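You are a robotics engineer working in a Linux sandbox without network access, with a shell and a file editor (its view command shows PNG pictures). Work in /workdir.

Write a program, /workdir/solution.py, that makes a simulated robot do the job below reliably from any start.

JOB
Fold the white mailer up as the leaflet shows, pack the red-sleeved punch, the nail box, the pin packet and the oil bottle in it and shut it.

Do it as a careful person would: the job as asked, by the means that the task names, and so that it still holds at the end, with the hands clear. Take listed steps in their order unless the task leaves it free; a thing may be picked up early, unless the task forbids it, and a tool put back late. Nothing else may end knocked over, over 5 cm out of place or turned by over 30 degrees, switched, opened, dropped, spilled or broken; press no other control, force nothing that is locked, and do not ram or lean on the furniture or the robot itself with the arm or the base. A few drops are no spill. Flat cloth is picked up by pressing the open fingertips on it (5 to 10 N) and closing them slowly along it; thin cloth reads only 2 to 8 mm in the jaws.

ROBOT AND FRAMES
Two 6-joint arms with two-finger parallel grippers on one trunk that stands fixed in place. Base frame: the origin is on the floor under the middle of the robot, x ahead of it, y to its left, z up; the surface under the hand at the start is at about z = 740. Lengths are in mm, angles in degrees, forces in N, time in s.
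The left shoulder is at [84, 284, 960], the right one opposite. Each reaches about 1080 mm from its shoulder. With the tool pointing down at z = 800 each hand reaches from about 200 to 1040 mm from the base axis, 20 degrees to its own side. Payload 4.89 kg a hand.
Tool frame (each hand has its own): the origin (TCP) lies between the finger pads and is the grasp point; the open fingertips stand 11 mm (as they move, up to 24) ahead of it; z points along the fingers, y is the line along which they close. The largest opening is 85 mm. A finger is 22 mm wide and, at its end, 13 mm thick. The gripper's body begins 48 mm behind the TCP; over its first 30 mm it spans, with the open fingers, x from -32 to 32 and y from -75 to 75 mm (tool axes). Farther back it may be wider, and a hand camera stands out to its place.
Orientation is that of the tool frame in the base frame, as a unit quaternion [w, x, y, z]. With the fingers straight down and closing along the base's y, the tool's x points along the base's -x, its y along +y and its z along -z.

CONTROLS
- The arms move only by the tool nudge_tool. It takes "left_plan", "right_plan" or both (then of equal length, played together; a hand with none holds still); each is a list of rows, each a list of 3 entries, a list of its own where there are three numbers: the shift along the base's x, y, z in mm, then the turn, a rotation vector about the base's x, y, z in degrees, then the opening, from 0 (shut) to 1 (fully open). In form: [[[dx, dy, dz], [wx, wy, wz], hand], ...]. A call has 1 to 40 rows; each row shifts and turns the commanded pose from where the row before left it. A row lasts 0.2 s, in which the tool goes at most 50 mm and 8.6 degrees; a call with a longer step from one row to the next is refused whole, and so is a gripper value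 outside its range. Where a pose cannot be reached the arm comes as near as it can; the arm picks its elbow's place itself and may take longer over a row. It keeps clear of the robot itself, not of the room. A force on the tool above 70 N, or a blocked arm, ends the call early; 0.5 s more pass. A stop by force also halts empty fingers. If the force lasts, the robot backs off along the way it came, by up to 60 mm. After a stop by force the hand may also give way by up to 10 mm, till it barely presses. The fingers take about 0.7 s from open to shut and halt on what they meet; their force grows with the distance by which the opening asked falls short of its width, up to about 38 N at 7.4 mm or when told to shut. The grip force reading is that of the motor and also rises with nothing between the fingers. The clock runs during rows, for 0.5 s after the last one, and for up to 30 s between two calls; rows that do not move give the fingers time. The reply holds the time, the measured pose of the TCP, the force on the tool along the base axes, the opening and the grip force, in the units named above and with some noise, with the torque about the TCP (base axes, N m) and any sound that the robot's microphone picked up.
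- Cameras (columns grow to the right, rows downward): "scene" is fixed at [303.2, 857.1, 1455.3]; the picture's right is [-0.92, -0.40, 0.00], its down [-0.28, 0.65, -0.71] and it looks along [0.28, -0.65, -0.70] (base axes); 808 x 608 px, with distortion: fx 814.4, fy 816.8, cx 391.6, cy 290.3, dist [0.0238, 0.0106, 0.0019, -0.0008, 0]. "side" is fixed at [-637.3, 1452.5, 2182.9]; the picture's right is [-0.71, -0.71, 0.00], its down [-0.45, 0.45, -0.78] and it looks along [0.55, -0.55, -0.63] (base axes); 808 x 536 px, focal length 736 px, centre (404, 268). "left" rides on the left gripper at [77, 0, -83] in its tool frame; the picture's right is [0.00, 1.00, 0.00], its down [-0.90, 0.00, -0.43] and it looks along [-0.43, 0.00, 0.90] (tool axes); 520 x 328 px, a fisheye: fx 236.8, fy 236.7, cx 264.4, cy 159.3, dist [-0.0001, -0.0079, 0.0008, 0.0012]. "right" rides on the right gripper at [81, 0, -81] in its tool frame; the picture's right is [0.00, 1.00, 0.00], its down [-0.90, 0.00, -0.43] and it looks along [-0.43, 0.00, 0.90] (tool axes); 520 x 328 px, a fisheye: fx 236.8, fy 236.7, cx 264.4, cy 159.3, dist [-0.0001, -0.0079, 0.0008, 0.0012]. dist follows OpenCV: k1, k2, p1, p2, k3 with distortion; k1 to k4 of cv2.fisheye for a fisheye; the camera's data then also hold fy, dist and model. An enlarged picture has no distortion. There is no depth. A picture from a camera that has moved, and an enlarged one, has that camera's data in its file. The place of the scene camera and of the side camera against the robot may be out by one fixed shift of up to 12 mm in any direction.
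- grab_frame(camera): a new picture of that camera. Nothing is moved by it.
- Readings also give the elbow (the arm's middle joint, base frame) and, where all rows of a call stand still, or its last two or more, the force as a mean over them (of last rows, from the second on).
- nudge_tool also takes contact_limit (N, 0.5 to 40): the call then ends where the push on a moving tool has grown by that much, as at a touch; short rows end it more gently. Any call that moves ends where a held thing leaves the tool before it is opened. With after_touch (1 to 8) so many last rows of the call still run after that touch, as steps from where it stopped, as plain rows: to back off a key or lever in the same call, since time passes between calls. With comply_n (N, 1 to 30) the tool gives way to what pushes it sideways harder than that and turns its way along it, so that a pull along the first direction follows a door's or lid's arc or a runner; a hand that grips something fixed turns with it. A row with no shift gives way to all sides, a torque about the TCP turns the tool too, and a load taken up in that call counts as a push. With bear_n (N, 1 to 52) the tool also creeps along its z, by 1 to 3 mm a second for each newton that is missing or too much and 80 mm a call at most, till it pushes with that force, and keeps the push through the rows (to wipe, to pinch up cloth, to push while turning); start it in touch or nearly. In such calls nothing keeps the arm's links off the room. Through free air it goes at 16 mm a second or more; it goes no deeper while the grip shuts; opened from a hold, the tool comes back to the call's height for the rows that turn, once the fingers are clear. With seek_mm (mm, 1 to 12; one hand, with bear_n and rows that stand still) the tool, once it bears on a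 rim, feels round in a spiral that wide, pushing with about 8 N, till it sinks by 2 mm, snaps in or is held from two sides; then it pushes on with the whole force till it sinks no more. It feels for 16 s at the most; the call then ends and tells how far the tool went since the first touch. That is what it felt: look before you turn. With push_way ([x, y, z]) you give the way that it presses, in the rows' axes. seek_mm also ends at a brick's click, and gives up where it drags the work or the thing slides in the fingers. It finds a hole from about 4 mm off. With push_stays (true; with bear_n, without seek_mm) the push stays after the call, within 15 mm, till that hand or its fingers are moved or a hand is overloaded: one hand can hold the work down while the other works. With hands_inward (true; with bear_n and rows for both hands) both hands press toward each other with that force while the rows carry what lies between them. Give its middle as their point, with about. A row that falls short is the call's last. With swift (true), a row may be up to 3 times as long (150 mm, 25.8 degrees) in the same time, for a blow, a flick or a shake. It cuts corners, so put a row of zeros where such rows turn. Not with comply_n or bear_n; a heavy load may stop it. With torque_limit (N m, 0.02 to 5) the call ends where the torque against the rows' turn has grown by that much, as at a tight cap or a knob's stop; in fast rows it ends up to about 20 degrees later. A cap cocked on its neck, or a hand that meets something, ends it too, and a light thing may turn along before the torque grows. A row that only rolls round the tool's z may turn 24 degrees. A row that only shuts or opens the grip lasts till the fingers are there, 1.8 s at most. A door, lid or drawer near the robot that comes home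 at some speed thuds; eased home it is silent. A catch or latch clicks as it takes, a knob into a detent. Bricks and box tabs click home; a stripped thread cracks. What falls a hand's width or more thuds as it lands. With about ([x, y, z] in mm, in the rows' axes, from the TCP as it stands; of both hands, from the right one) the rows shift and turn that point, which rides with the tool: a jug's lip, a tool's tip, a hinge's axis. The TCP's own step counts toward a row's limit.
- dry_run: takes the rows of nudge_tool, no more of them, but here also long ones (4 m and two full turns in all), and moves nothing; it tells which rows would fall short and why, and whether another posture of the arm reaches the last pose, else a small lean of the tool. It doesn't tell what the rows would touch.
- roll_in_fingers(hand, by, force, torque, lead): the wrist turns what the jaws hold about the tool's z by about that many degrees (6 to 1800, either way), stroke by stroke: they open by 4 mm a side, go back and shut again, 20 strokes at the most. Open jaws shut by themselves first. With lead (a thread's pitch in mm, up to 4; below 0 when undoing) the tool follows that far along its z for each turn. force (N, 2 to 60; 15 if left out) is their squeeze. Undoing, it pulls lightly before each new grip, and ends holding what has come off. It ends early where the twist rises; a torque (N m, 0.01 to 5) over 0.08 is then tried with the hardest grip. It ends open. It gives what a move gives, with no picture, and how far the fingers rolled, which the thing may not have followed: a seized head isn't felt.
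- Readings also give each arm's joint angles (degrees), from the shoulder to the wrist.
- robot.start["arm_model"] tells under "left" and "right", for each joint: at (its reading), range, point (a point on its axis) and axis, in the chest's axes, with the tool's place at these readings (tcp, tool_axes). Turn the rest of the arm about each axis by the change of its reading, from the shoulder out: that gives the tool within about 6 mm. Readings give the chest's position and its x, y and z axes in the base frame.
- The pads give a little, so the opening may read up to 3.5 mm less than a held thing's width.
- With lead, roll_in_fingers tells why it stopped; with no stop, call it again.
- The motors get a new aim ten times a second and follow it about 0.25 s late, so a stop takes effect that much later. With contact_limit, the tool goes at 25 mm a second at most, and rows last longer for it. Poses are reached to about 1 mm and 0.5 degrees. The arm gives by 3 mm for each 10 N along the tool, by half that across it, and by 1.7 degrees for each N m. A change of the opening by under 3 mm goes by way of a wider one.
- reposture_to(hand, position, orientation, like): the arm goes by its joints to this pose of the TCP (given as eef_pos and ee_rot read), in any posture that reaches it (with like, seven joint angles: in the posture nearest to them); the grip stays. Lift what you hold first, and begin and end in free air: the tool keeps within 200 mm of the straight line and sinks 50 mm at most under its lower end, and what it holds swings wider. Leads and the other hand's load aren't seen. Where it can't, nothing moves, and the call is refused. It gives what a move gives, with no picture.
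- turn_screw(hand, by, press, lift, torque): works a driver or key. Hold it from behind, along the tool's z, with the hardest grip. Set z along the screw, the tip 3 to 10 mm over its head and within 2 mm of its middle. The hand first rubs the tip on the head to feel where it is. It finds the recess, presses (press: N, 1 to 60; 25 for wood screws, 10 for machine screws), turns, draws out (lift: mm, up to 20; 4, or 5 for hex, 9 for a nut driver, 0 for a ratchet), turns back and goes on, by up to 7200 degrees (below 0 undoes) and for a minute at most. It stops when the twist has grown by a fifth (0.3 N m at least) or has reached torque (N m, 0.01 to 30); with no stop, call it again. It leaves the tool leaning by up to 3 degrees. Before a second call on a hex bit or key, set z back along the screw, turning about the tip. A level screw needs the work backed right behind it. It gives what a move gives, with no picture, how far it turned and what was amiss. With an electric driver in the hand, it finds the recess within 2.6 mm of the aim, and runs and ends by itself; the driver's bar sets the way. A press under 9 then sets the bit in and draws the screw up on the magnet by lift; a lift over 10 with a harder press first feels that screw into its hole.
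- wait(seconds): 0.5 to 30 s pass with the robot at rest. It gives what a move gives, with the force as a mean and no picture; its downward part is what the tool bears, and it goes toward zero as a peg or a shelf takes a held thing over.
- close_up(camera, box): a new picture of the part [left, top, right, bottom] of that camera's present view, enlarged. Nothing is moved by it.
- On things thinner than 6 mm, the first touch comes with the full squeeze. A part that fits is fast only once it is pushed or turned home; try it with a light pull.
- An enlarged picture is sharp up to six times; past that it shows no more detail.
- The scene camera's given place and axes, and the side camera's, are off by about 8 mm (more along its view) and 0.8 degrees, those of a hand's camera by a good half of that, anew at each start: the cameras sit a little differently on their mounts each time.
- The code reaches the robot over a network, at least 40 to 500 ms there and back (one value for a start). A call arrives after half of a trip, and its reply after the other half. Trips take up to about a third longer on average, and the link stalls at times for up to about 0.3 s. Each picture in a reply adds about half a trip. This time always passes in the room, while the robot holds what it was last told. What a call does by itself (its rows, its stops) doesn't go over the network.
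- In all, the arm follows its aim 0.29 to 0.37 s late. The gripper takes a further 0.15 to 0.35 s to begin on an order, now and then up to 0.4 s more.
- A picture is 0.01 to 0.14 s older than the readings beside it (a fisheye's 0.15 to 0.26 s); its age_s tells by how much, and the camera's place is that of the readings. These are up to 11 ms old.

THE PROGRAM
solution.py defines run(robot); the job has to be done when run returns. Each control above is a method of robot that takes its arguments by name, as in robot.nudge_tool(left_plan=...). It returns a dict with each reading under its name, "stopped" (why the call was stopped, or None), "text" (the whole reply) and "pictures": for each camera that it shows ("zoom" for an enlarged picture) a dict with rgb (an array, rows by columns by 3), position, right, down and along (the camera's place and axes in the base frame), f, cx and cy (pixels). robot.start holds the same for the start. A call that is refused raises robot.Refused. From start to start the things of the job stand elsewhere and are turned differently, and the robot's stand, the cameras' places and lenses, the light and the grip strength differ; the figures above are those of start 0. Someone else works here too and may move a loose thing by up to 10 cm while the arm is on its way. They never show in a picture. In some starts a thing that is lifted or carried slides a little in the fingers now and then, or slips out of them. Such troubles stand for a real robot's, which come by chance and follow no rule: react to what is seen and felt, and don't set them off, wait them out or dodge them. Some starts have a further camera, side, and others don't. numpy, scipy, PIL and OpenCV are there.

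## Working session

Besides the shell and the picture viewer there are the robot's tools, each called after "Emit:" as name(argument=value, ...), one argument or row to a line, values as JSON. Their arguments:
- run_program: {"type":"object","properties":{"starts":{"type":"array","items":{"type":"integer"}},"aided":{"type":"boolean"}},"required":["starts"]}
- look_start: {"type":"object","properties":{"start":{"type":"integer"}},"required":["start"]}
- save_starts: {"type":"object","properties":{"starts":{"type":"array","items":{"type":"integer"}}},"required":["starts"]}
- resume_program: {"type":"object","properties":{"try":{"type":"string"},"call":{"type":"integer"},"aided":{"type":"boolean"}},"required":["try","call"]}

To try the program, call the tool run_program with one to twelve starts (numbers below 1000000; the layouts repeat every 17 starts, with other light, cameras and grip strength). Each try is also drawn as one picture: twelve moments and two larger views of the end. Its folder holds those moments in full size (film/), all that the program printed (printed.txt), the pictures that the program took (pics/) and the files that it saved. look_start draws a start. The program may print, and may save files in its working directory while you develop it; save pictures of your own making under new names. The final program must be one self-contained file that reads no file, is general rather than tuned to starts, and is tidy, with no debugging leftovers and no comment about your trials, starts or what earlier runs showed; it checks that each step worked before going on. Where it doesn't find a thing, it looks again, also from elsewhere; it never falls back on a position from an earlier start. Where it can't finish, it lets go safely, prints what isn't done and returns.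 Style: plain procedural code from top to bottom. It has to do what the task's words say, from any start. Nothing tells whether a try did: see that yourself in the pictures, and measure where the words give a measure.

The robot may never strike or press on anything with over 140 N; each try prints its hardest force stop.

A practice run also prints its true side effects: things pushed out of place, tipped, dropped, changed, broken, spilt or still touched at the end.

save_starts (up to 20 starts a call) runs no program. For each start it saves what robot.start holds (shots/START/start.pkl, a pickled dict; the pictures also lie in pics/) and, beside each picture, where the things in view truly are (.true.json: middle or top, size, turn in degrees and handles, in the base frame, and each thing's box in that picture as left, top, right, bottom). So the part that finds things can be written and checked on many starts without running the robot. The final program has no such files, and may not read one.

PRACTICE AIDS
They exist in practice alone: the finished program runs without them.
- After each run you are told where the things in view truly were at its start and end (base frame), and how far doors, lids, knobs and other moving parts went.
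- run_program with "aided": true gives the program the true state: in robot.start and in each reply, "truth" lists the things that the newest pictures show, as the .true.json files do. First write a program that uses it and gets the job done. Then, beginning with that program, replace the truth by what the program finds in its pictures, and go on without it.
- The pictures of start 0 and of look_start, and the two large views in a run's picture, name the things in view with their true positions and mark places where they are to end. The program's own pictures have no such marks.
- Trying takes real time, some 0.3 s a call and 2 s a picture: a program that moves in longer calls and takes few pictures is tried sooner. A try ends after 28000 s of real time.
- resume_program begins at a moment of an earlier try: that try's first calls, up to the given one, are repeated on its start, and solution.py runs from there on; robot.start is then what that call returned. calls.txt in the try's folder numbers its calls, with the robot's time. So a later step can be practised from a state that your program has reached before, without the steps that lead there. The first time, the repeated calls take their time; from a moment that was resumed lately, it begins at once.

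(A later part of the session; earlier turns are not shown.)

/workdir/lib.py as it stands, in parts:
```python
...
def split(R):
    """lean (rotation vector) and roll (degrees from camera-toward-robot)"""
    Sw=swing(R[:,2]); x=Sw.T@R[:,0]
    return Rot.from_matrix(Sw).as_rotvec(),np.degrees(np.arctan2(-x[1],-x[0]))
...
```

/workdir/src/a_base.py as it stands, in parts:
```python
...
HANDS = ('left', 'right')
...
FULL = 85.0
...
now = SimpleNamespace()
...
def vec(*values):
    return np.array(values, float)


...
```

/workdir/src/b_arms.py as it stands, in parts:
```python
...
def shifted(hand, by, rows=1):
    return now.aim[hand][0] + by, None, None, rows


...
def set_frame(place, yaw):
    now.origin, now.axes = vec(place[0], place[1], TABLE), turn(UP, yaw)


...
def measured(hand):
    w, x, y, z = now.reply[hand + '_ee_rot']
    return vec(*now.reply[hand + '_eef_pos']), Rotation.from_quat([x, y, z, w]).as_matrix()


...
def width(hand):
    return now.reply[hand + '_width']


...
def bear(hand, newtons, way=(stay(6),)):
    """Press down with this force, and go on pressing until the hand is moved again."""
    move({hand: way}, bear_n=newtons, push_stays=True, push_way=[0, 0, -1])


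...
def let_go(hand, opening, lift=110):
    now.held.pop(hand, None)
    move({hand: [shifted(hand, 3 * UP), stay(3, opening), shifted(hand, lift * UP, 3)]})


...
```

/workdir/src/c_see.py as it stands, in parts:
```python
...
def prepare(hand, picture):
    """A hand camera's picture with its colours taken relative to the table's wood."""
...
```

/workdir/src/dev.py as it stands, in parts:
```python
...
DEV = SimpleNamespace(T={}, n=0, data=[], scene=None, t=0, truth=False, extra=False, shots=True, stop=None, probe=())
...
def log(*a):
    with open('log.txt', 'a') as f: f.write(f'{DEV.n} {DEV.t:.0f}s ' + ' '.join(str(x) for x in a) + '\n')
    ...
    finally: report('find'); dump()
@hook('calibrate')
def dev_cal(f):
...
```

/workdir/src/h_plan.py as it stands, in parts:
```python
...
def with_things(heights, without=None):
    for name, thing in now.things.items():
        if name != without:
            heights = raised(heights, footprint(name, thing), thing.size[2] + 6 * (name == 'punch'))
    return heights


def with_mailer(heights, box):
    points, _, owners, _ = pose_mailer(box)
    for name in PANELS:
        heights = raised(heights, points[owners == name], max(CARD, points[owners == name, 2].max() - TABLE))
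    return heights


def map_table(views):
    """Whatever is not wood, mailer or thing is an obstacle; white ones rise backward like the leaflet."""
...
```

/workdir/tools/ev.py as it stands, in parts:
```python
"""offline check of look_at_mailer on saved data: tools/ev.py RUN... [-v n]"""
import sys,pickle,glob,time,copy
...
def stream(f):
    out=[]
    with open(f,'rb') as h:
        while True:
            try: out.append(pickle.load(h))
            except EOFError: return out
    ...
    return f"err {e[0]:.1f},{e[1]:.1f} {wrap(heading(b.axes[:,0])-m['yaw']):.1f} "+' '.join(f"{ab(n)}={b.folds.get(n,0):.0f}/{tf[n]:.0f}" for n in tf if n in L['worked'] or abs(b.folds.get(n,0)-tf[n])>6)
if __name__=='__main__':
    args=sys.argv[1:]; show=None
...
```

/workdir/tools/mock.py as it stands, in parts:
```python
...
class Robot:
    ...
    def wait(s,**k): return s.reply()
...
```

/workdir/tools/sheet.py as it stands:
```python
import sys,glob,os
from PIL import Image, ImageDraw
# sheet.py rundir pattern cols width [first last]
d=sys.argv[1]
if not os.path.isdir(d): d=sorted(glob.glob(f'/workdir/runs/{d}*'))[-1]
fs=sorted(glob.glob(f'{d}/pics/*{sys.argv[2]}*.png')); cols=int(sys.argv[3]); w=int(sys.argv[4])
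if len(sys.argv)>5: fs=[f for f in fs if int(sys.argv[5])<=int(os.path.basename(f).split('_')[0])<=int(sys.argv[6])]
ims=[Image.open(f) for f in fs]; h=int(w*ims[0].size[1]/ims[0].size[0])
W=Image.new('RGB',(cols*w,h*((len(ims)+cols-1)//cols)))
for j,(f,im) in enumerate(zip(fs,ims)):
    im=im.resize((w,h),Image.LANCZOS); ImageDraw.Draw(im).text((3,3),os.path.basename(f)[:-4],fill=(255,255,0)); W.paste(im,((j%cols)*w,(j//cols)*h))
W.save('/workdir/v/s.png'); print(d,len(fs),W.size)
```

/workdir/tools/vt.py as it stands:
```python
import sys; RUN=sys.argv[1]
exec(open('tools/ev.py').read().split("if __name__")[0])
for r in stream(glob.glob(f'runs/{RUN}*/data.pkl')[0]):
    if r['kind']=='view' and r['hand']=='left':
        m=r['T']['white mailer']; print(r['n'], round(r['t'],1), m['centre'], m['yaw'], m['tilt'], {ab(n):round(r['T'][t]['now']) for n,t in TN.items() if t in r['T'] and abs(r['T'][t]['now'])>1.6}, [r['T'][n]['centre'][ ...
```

View /workdir/v/s.png

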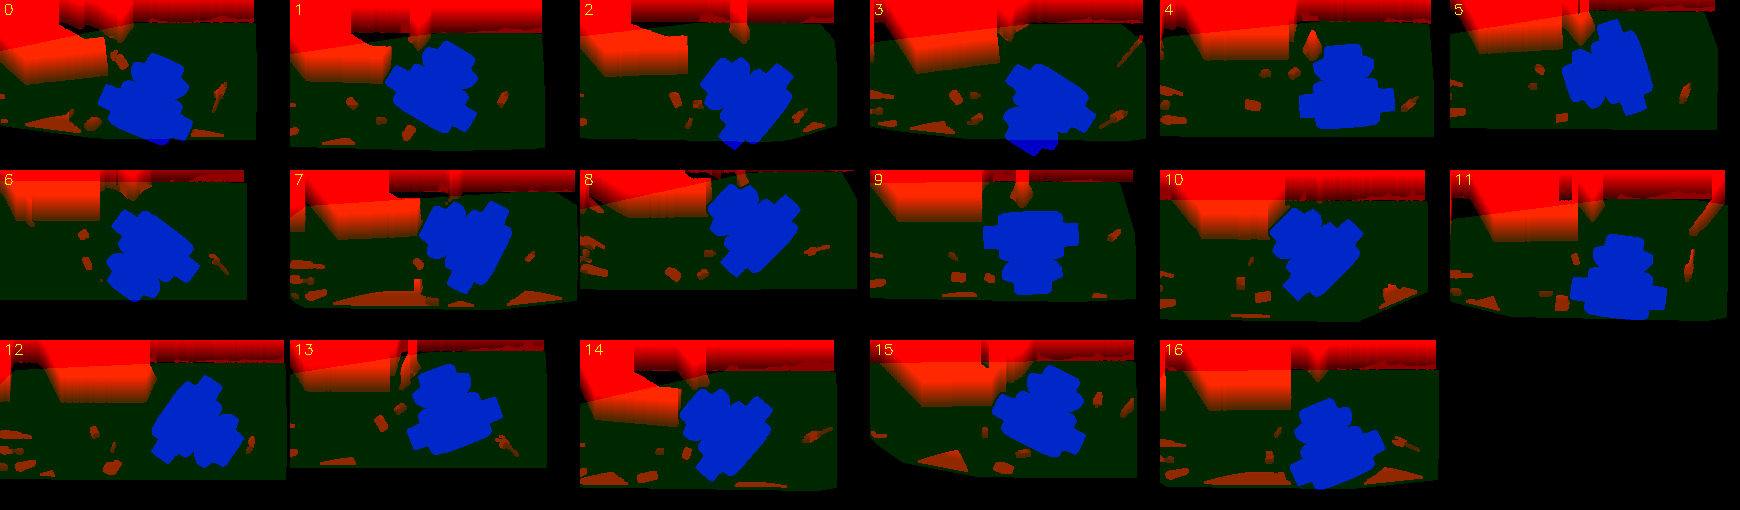

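```bash
cd /workdir && cat > /tmp/q2.py <<'EOF'
import sys
exec(open('tools/ev.py').read().split("if __name__")[0])
tiles=[]
for f in sorted(glob.glob('runs/05*/data.pkl')):
    S=stream(f); V=[]; 
    for r in S:
        if r['kind']=='calibrate': V=[]
        if r['kind']=='view': V.append(r)
        if r['kind']=='map' and len(V)>=10:
            now.wood={}; now.mount={h:np.zeros(6) for h in HANDS}; now.calibrated=True
            views=[prepare(v['hand'],v['pic']) for v in V[-10:]]
            now.box=SimpleNamespace(**r['box']); now.things={n:SimpleNamespace(**t) for n,t in r['things'].items()}
            map_table(views)
            im=np.dstack([np.clip(now.fixed*1.0+60*(now.fixed>0),0,255),40*(now.inland>0)+100*(with_things(now.fixed*0)>0),200*(with_mailer(now.fixed*0,now.box)>0)]).astype(np.uint8)[::-1,::-1][20:190,30:320].copy()
            cv2.putText(im,f.split('/')[1],(3,14),0,.5,(255,255,0)); tiles.append(im); V=[]
while len(tiles)%3: tiles.append(tiles[0]*0)
Image.fromarray(np.vstack([np.hstack(tiles[i:i+3]) for i in range(0,len(tiles),3)])).save('v/s.png')
EOF
python3 /tmp/q2.py; sed -n 94,102p src/dev.py | cut -c1-200
```

```text
    o = now.origin; v = f(hand); t = true_box()
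    log('track', v, fm(now.origin - o), f"err {fm(t.axes.T @ (now.origin - t.origin), 1)} {wrap(heading(now.axes[:, 0]) - heading(t.axes[:, 0])):.1f}" if t else '', ' '.join(DEV.fits)); DEV.fits = [];
@hook('find_blank')
def dev_find(f, views=None):
    try: return f(views)
    finally: report('find'); dump()
@hook('calibrate')
def dev_cal(f):
    DEV.data.append(dict(kind='calibrate', n=DEV.n))
```

View /workdir/v/s.png

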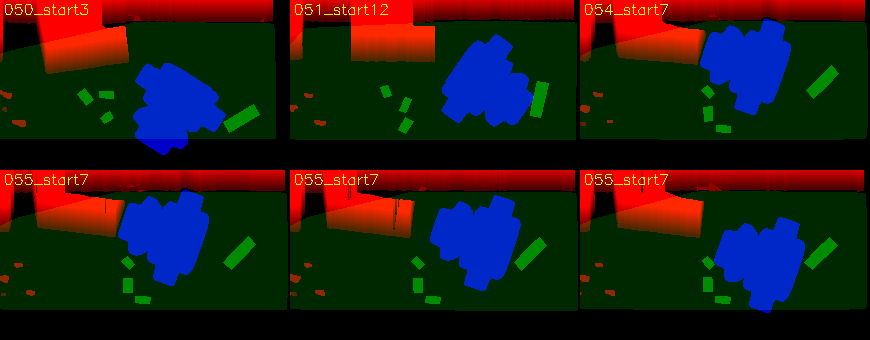

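Emit:
run_program(
  starts=[10],
  aided=true,
)

```text
start 10: the program ran to its end; ended at 374 s after 182 calls; force stops 4, the hardest at 70 N; side effects: none; picture: runs/059_start10/film.png
truly, at the start (base frame, mm): white mailer middle [650.0, -16.0, 743.0], turned -44.0 degrees; red-sleeved punch middle [500.0, -309.0, 762.0], turned 8.0 degrees; white mailer inside top [653.0, -13.0, 745.0], turned -44.0 degrees; nail box middle [463.0, 291.0, 751.0], turned 98.0 degrees; pin packet middle [528.0, 397.0, 749.0], turned -179.0 degrees; oil bottle middle [644.0, 333.0, 749.0], turned -32.0 degrees; white mailer right front ear middle [682.0, -171.0, 745.0], turned to -0.0 degrees (shut 90.0, open 0.0); white mailer right wall top middle [774.0, -137.0, 744.0], turned to -0.5 degrees (shut 90.0, open 0.0); white mailer right inner wall middle [798.0, -160.0, 743.0], turned to -0.1 degrees (shut 90.0, open 0.0); white mailer right outer wall middle [750.0, -113.0, 744.0], turned to -1.5 degrees (shut 90.0, open 0.0); white mailer front wall middle [588.0, -80.0, 743.0], turned to 0.1 degrees (shut 90.0, open 0.0); punch rest middle [500.0, -308.0, 745.0], turned 8.0 degrees; white mailer right back ear middle [805.0, -44.0, 745.0], turned to -0.3 degrees (shut 90.0, open 0.0); leaflet middle [844.0, 379.0, 873.0], turned -91.0 degrees; white mailer left lid wing middle [689.0, 195.0, 742.0], turned to -0.0 degrees (shut 90.0, open 0.0); white mailer back wall middle [713.0, 48.0, 743.0], turned to 0.2 degrees (shut 90.0, open 0.0)
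truly, at the end (base frame, mm): white mailer middle [704.0, 2.0, 743.0], turned 5.0 degrees; red-sleeved punch middle [500.0, -309.0, 762.0], turned 8.0 degrees; white mailer inside top [704.0, 6.0, 744.0], turned 5.0 degrees; nail box middle [425.0, 162.0, 751.0], turned -176.0 degrees; pin packet middle [407.0, 200.0, 749.0], turned -176.0 degrees; oil bottle middle [472.0, 206.0, 749.0], turned 3.0 degrees; leaflet middle [403.0, 324.0, 875.0], turned -2.0 degrees; white mailer front wall middle [711.0, -87.0, 743.0], turned to 0.1 degrees (shut 90.0, open 0.0); white mailer left front ear middle [580.0, -96.0, 742.0], turned to 0.6 degrees (shut 90.0, open 0.0); white mailer right front ear middle [842.0, -75.0, 744.0], turned to -0.2 degrees (shut 90.0, open 0.0); white mailer left outer wall middle [566.0, -9.0, 742.0], turned to 0.5 degrees (shut 90.0, open 0.0); white mailer left wall top middle [532.0, -12.0, 742.0], turned to 0.0 degrees (shut 90.0, open 0.0); anodised grip sleeve middle [435.0, 734.0, 770.0], turned -90.0 degrees; grooved chrome ferrule middle [501.0, 737.0, 770.0], turned -90.0 degrees; white mailer left inner wall middle [499.0, -14.0, 742.0], turned to 0.1 degrees (shut 90.0, open 0.0); white mailer right outer wall middle [843.0, 13.0, 743.0], turned to -0.7 degrees (shut 90.0, open 0.0)
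truly, parts that move: white mailer right front ear turns from 90 (shut) to 0 (open) degrees: -0 at the start, -0 to -0 on the way, -0 at the end; white mailer right wall top turns from 90 (shut) to 0 (open) degrees: -0.5 at the start, -0.5 to -0.5 on the way, -0.5 at the end; white mailer right inner wall turns from 90 (shut) to 0 (open) degrees: -0.1 at the start, -0.1 to -0.1 on the way, -0.1 at the end; white mailer right outer wall turns from 90 (shut) to 0 (open) degrees: -1.5 at the start, -1.5 to -1.5 on the way, -1.5 at the end; white mailer front wall turns from 90 (shut) to 0 (open) degrees: 0.1 at the start, 0.1 to 0.1 on the way, 0.1 at the end; white mailer right back ear turns from 90 (shut) to 0 (open) degrees: -0.3 at the start, -0.3 to -0.3 on the way, -0.3 at the end; white mailer left lid wing turns from 90 (shut) to 0 (open) degrees: -0 at the start, -0 to -0 on the way, -0 at the end; white mailer back wall turns from 90 (shut) to 0 (open) degrees: 0.2 at the start, 0.2 to 0.2 on the way, 0.2 at the end
move_blank: the left hand lost its hold
move_blank: the left hand missed the slots
move_blank: stopped in row 6 (left hand): the force on the tool passed its limit at 70 N (the readings are from after the stop); the commanded pose is now the measured one
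move_blank: stopped in row 5 (left hand): the force on the tool passed its limit at 70 N (the readings are from after the stop); the commanded pose is now the measured one
move_blank: stopped in row 11 (left hand): the force on the tool passed its limit at 70 N (the readings are from after the stop); the commanded pose is now the measured one
move_blank: the left hand missed the slots
move_blank: the left hand missed the slots
move_blank: stopped in row 9 (left hand): the force on the tool passed its limit at 70 N (the readings are from after the stop); the commanded pose is now the measured one
Stopped because dev stop. Not done: folding the mailer, packing the punch, packing the nail box, packing the pin packet, packing the oil bottle, shutting the lid.
```

```bash
cd /workdir && ./lg 059 200 | head -40; ./tr 059 1 22 170; python3 tools/vt.py 059 | head -20 | cut -c1-220
```

```text
059_start10 13:30
0 0s find at 648,-18 -44.3 err 0.5,-2.8,7.5 -0.3  [1.00 2.5]
0 0s things 
5 12s track True 7,13,0 err 0.2,-4.1,0.0 -0.8 [0.96 3.1]
8 23s    * move_blank:1409<attempt:307<free_blank:1418 row 8 (left hand): the held thing left the tool; the commanded pose i
8 23s PRINT move_blank: the left hand lost its hold
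14 31s find at 635,41 -44.8 err 1.9,-6.2,14.7 0.2  [0.99 2.7]
14 31s things 
19 44s track True -12,23,0 err 0.5,-3.3,0.0 -0.2 [0.96 3.1]
21 53s PRINT move_blank: the left hand missed the slots
26 61s find at 586,50 -37.5 err -0.9,-1.4,10.2 -0.5  [0.98 2.7]
26 61s things 
30 73s    * bear:262<press_at:269<pinch_slots:750 row 6 (left hand): the force on the tool passed its limit at 70 N (th
30 73s PRINT move_blank: stopped in row 6 (left hand): the force on the tool passed its limit at 70 N (the readings are from after the stop); the commanded pose is now the measured one
35 81s find at 539,14 -27.8 err -0.3,-2.0,8.4 -0.8  [1.01 2.7]
35 81s things 
40 93s track True 28,7,0 err 0.1,-4.9,0.0 -1.0 [0.98 3.2]
42 98s    * bear:262<pinch_slots:754<move_blank:1404 row 5 (left hand): the force on the tool passed its limit at 70 N (th
42 98s PRINT move_blank: stopped in row 5 (left hand): the force on the tool passed its limit at 70 N (the readings are from after the stop); the commanded pose is now the measured one
47 106s find at 653,68 -1.8 err -6.5,-4.6,9.3 -0.8  [0.99 2.7]
47 106s things 
65 141s calibrate at 706,123 10.2 err 1.1,1.3,0.7 -0.8  [0.88 0.5] [0.89 0.5] [1.00 0.5]
71 149s   spot pin packet NONE
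74 153s things punch 471,-311 m2.2 h32 err -2.2,1.7 0 | nail box 421,239 m2.0 h22 err -2.2,-2.0 -1 | pin packet 397,282 m2.3 h18 err -2.5,0.7 -180 | oil bottle 454,284 m3.5 h18 err 1.5,2.7 -5
79 167s    * bear:262<pinch_slots:754<move_blank:1404 row 11 (left hand): the force on the tool passed its limit at 70 N (t
79 167s PRINT move_blank: stopped in row 11 (left hand): the force on the tool passed its limit at 70 N (the readings are from after the stop); the commanded pose is now the measured one
90 188s calibrate at 706,87 8.4 err 1.8,4.4,0.5 0.4  [1.01 0.5]
96 196s   spot pin packet NONE
99 200s things punch 472,-311 m2.6 h32 err -0.6,2.1 1 | nail box 425,225 m2.1 h22 err -2.8,-0.1 -179 | pin packet 397,263 m2.6 h18 err -1.6,-0.1 -179 | oil bottle 455,269 m3.3 h18 err 2.3,0.1 -1
102 213s    * press_at:267<pinch_slots:750<move_blank:1404 row 1 (left hand): the force on the tool changed by as much as was as
104 220s    * bear:262<pinch_slots:754<move_blank:1404 row 18 (left hand): the held thing left the tool; the commanded pose 
105 222s PRINT move_blank: the left hand missed the slots
125 259s calibrate at 705,68 8.1 err 0.9,3.3,0.5 0.1  [0.89 0.5] [0.89 0.5] [1.01 0.5]
131 268s   spot pin packet NONE
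134 272s things punch 473,-311 m2.3 h32 err 0.0,1.7 -1 | nail box 427,209 m1.7 h22 err -4.0,-4.2 -178 | pin packet 403,245 m2.5 h18 err -0.7,-2.4 -178 | oil bottle 457,253 m3.0 h18 err 2.5,4.6 -1
137 285s    * press_at:267<pinch_slots:750<move_blank:1404 row 1 (left hand): the force on the tool changed by as much as was as
139 294s PRINT move_blank: the left hand missed the slots
150 315s calibrate at 707,58 11.4 err 1.4,3.1,0.7 0.4  [1.01 0.5]
156 323s   spot pin packet NONE
159 327s things punch 471,-311 m2.4 h32 err -1.6,1.9 1 | nail box 427,188 m1.9 h22 err -3.2,-1.0 -178 | pin packet 406,227 m2.0 h18 err -2.0,-1.4 -179 | oil bottle 459,232 m3.1 h18 err 1.5,2.1 1
1 park:286<move_blank:1402<attempt:307 |R 181,-498,309 w85.2 F0,1,1 M2,13,4 y-43 t1 
2 pinch_slots:749<move_blank:1404<attempt:307 |L -112,1,32 w48.2 F1,0,1 M-2,16,4 y-43 t1 
3 press_at:267<pinch_slots:750<move_blank:1404 |L -110,0,16 w48.2 F-1,0,0 M-3,17,4 y-43 t1 
4 bear:262<press_at:269<pinch_slots:750 |L -109,0,10 w48.8 F-2,0,6 M-5,18,4 y-42 t1 
6 pinch_slots:752<move_blank:1404<attempt:307 |L -113,0,10 w48.6 F-1,0,1 M-1,5,5 y-42 t2 
7 bear:262<pinch_slots:754<move_blank:1404 |L -114,-2,9 w37.0 F-1,0,6 M-5,1,4 y-41 t1 
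8 move_blank:1409<attempt:307<free_blank:1418 |L -166,105,15 w26.3 F0,0,-1 M-60,120,5 y-40 t2 lbe2
11 withdraw:298 |L -133,107,113 w36.4 F0,0,-0 M-69,132,8 y-39 t3 li2 lfe3 lbe3 lo4
15 park:286<move_blank:1402<attempt:307 |l -208,19,369 w85.0 F1,1,1 |R 234,-526,312 w85.2 F1,0,-1 M-22,9,6 y-47 t2 li2 lfe2 lbe2 lo2
16 pinch_slots:749<move_blank:1404<attempt:307 |L -109,1,31 w48.1 F1,0,0 |r 234,-526,312 w85.2 F1,0,1 M-24,13,6 y-46 t2 li2 lfe2 lo2
17 press_at:267<pinch_slots:750<move_blank:1404 |L -110,-1,15 w48.1 F-1,0,1 |r 234,-526,312 w85.2 F0,0,0 M-25,12,6 y-45 t2 li2 lfe2 lo2
18 bear:262<press_at:269<pinch_slots:750 |L -108,-1,12 w48.6 F8,-2,28 |r 234,-526,312 w85.2 F0,1,0 M-25,11,5 y-45 t2 lw-3 lo2
20 pinch_slots:752<move_blank:1404<attempt:307 |L -111,0,15 w47.9 F1,0,1 |r 263,-532,312 w85.2 F-1,0,1 M-5,2,5 y-44 t2 li3 lo2
21 bear:262<pinch_slots:754<move_blank:1404 |L -114,0,11 w25.7 F1,-1,7 |r 263,-532,312 w85.2 F0,-1,0 M-13,5,5 y-42 t2 li2 lw-2
5 12.2 [658.0, -2.0, 744.0] -42.0 1 {} [[463.0, 291.0], [528.0, 397.0], [644.0, 333.0]]
13 31.4 [639.0, 45.0, 747.0] -45.0 3 {'li': 2, 'lfe': 2, 'lbe': 3, 'lo': 3} [[463.0, 291.0], [528.0, 397.0], [644.0, 333.0]]
19 43.6 [625.0, 67.0, 746.0] -45.0 2 {'lfe': 2, 'lbe': 2, 'lw': -3, 'lo': 2} [[459.0, 296.0], [528.0, 397.0], [637.0, 333.0]]
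25 60.9 [589.0, 53.0, 744.0] -37.0 1 {'li': 3, 'lw': -3} [[451.0, 304.0], [528.0, 397.0], [587.0, 337.0]]
34 81.4 [540.0, 16.0, 743.0] -28.0 1 {'li': 3, 'lw': -3} [[427.0, 274.0], [439.0, 327.0], [491.0, 291.0]]
40 93.4 [568.0, 26.0, 743.0] -15.0 1 {'li': 3, 'lw': -2} [[417.0, 255.0], [403.0, 307.0], [462.0, 283.0]]
46 105.8 [657.0, 71.0, 743.0] -2.0 1 {'li': 3} [[416.0, 252.0], [397.0, 302.0], [459.0, 283.0]]
49 112.1 [696.0, 109.0, 746.0] 7.0 2 {'li': 4, 'lfe': 2, 'lbe': 2, 'lo': 2} [[416.0, 249.0], [394.0, 299.0], [460.0, 283.0]]
52 118.9 [706.0, 123.0, 746.0] 10.0 3 {'li': 4, 'lfe': 2, 'lbe': 2, 'lo': 2} [[417.0, 247.0], [393.0, 296.0], [461.0, 283.0]]
55 123.7 [705.0, 121.0, 747.0] 10.0 3 {'li': 4, 'lfe': 2, 'lbe': 3, 'lo': 3} [[417.0, 245.0], [393.0, 294.0], [461.0, 283.0]]
58 129.1 [705.0, 124.0, 747.0] 10.0 3 {'li': 4, 'lfe': 3, 'lbe': 2, 'lo': 2} [[417.0, 244.0], [393.0, 293.0], [461.0, 283.0]]
61 135.9 [705.0, 122.0, 747.0] 10.0 3 {'li': 4, 'lfe': 2, 'lbe': 2, 'lo': 3} [[418.0, 242.0], [393.0, 290.0], [461.0, 283.0]]
64 140.7 [706.0, 122.0, 747.0] 11.0 3 {'li': 4, 'lfe': 4, 'lbe': 2, 'lo': 3} [[418.0, 241.0], [393.0, 288.0], [461.0, 283.0]]
67 145.1 [705.0, 117.0, 747.0] 10.0 3 {'li': 4, 'lfe': 2, 'lbe': 3, 'lo': 3} [[418.0, 240.0], [394.0, 287.0], [462.0, 282.0]]
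70 149.1 [705.0, 111.0, 746.0] 10.0 3 {'li': 4, 'lfe': 2, 'lbe': 2, 'lo': 2} [[419.0, 239.0], [394.0, 284.0], [462.0, 281.0]]
73 153.2 [705.0, 106.0, 746.0] 9.0 2 {'li': 4, 'lfe': 3, 'lbe': 2, 'lo': 2} [[419.0, 237.0], [394.0, 282.0], [462.0, 280.0]]
83 175.7 [705.0, 90.0, 743.0] 9.0 1 {'li': 4} [[421.0, 231.0], [395.0, 271.0], [463.0, 275.0]]
86 182.7 [705.0, 84.0, 743.0] 8.0 1 {'li': 4} [[421.0, 228.0], [395.0, 267.0], [463.0, 272.0]]
89 187.6 [706.0, 83.0, 743.0] 8.0 1 {'li': 4} [[422.0, 227.0], [395.0, 265.0], [463.0, 270.0]]
92 191.9 [706.0, 91.0, 747.0] 11.0 3 {'li': 4, 'lbe': 2, 'lw': -2, 'lo': 3} [[422.0, 226.0], [395.0, 264.0], [463.0, 269.0]]
```

View /workdir/runs/059_start10/film.png

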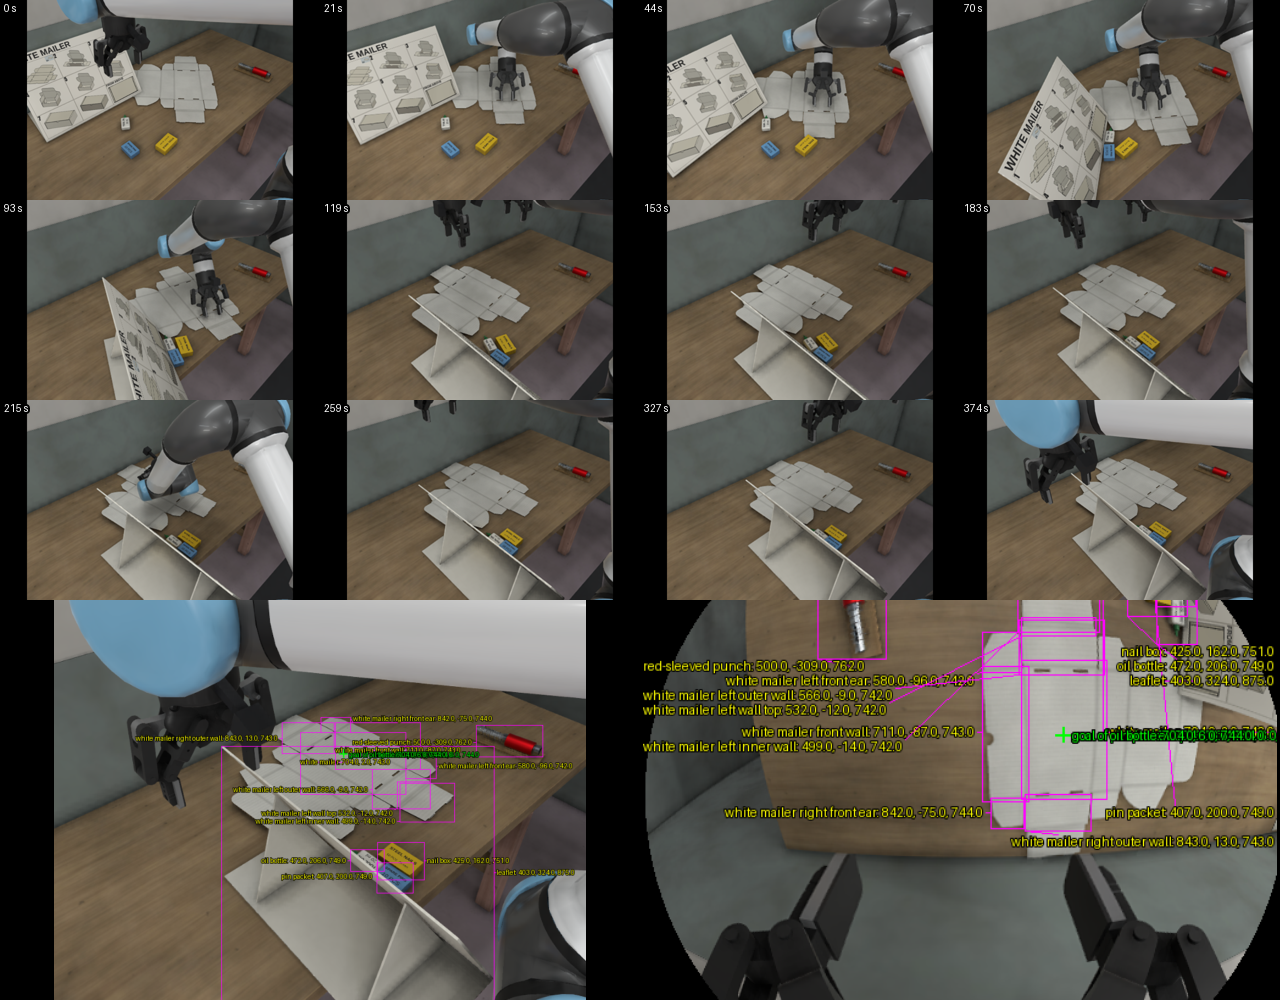

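```bash
cd /workdir && head -12 runs/059*/calls.txt | cut -c1-120; cat > e/opt.py <<'EOF'
def real_run(robot):
    vars(now).update(robot=robot, reply=robot.start, held={}, clicks=0, rehearsal=None, wood={}, calibrated=False,
                     mount={hand: np.zeros(6) for hand in HANDS}, side=-1, things={})
    now.aim = {hand: (*measured(hand), min(FULL, width(hand))) for hand in HANDS}
    now.aim['left'] = now.aim['left'][:2] + (26,)
    set_frame((655, -5), -43)
    way = vec(-0.27, -0.96, 0)
    for i in range(5):
        bear('left', 8, [shifted('left', 30 * way, 3)])
        log('leaflet', DEV.T.get('leaflet'))
        now.robot.grab_frame(camera='scene')
    let_go('left', 48, 60)
    now.robot.wait(seconds=5)
    now.robot.grab_frame(camera='scene')
EOF
./mk2 src/dev.py e/opt.py
```

```text
1 5.0 s nudge_tool
2 8.5 s nudge_tool
3 10.0 s nudge_tool
4 12.2 s nudge_tool
5 12.4 s grab_frame
6 14.5 s nudge_tool
7 20.8 s nudge_tool
8 23.1 s nudge_tool
9 23.3 s grab_frame
10 23.6 s close_up
11 27.3 s nudge_tool
12 31.4 s nudge_tool
1686 solution.py
```

Emit:
resume_program(
  try="059_start10",
  call=7,
  aided=true,
)

```text
start 10: the program ran to its end; ended at 39 s after 13 calls; force stops 0; side effects: set box does not stay where it was left; picture: runs/060_start10/film.png
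truly, at the start (base frame, mm): white mailer middle [650.0, -16.0, 743.0], turned -44.0 degrees; red-sleeved punch middle [500.0, -309.0, 762.0], turned 8.0 degrees; white mailer inside top [653.0, -13.0, 745.0], turned -44.0 degrees; nail box middle [463.0, 291.0, 751.0], turned 98.0 degrees; pin packet middle [528.0, 397.0, 749.0], turned -179.0 degrees; oil bottle middle [644.0, 333.0, 749.0], turned -32.0 degrees; white mailer right front ear middle [682.0, -171.0, 745.0], turned to -0.0 degrees (shut 90.0, open 0.0); white mailer right wall top middle [774.0, -137.0, 744.0], turned to -0.5 degrees (shut 90.0, open 0.0); white mailer right inner wall middle [798.0, -160.0, 743.0], turned to -0.1 degrees (shut 90.0, open 0.0); white mailer right outer wall middle [750.0, -113.0, 744.0], turned to -1.5 degrees (shut 90.0, open 0.0); white mailer front wall middle [588.0, -80.0, 743.0], turned to 0.1 degrees (shut 90.0, open 0.0); punch rest middle [500.0, -308.0, 745.0], turned 8.0 degrees; white mailer right back ear middle [805.0, -44.0, 745.0], turned to -0.3 degrees (shut 90.0, open 0.0); leaflet middle [844.0, 379.0, 873.0], turned -91.0 degrees; white mailer left lid wing middle [689.0, 195.0, 742.0], turned to -0.0 degrees (shut 90.0, open 0.0); white mailer back wall middle [713.0, 48.0, 743.0], turned to 0.2 degrees (shut 90.0, open 0.0)
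truly, at the end (base frame, mm): white mailer middle [572.0, -100.0, 747.0], turned -46.0 degrees; red-sleeved punch middle [500.0, -309.0, 762.0], turned 8.0 degrees; white mailer inside top [575.0, -97.0, 748.0], turned -46.0 degrees; nail box middle [463.0, 291.0, 751.0], turned 98.0 degrees; pin packet middle [528.0, 397.0, 749.0], turned -179.0 degrees; oil bottle middle [631.0, 333.0, 749.0], turned -51.0 degrees; white mailer front wall middle [508.0, -163.0, 747.0], turned to 0.3 degrees (shut 90.0, open 0.0); white mailer back wall middle [636.0, -38.0, 747.0], turned to 0.6 degrees (shut 90.0, open 0.0); white mailer left outer wall middle [475.0, -1.0, 742.0], turned to 2.5 degrees (shut 90.0, open 0.0); white mailer left front ear middle [418.0, -68.0, 742.0], turned to 2.3 degrees (shut 90.0, open 0.0); white mailer left back ear middle [544.0, 55.0, 742.0], turned to 2.2 degrees (shut 90.0, open 0.0); white mailer left wall top middle [451.0, 23.0, 742.0], turned to 0.1 degrees (shut 90.0, open 0.0); white mailer right outer wall middle [669.0, -200.0, 753.0], turned to -0.6 degrees (shut 90.0, open 0.0); white mailer left inner wall middle [428.0, 47.0, 742.0], turned to 0.2 degrees (shut 90.0, open 0.0); white mailer right front ear middle [601.0, -256.0, 753.0], turned to -0.0 degrees (shut 90.0, open 0.0); white mailer lid middle [699.0, 24.0, 750.0], turned to 2.2 degrees (shut 90.0, open 0.0)
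truly, parts that move: white mailer right front ear turns from 90 (shut) to 0 (open) degrees: -0 at the start, -0 to -0 on the way, -0 at the end; white mailer right wall top turns from 90 (shut) to 0 (open) degrees: -0.5 at the start, -0.5 to -0.5 on the way, -0.5 at the end; white mailer right inner wall turns from 90 (shut) to 0 (open) degrees: -0.1 at the start, -0.1 to -0.1 on the way, -0.1 at the end; white mailer right outer wall turns from 90 (shut) to 0 (open) degrees: -1.5 at the start, -1.5 to -1.5 on the way, -1.5 at the end; white mailer front wall turns from 90 (shut) to 0 (open) degrees: 0.1 at the start, 0.1 to 0.1 on the way, 0.1 at the end; white mailer right back ear turns from 90 (shut) to 0 (open) degrees: -0.3 at the start, -0.3 to -0.3 on the way, -0.3 at the end; white mailer left lid wing turns from 90 (shut) to 0 (open) degrees: -0 at the start, -0 to -0 on the way, -0 at the end; white mailer back wall turns from 90 (shut) to 0 (open) degrees: 0.2 at the start, 0.2 to 0.2 on the way, 0.2 at the end
```

```bash
cd /workdir && ./lg 060 160; ./tr 060 1 22 170
```

```text
060_start10 13:34
1 21s leaflet None
3 23s leaflet None
5 25s leaflet None
7 26s leaflet None
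9 29s leaflet None
1 bear:262<real_run:1681 |L -101,-27,9 w36.8 F0,2,8 M8,-24,4 y-41 t1 
3 bear:262<real_run:1681 |L -87,-53,10 w36.8 F-1,3,9 M22,-50,4 y-41 t2 
5 bear:262<real_run:1681 |L -73,-80,8 w36.8 F-4,4,7 M36,-74,5 y-40 t2 lo2
7 bear:262<real_run:1681 |L -61,-107,10 w36.8 F-2,4,4 M49,-101,7 y-39 t3 lfe3 lbe3 lo3
9 bear:262<real_run:1681 |L -47,-134,10 w24.7 F-4,1,9 M63,-125,8 y-39 t3 lfe3 lbe3 lo4
11 let_go:282<real_run:1684 |L -45,-133,70 w48.3 F0,0,1 M45,-125,8 y-42 t3 li2 lfe3 lbe3 lo3
```

```bash
cd /workdir && ls runs/060*/pics | head -20; python3 tools/sheet.py 060 scene 3 560
```

```text
013_scene.json
013_scene.png
015_scene.json
015_scene.png
017_scene.json
017_scene.png
019_scene.json
019_scene.png
021_scene.json
021_scene.png
025_scene.json
025_scene.png
/workdir/runs/060_start10 6 (1680, 842)
```

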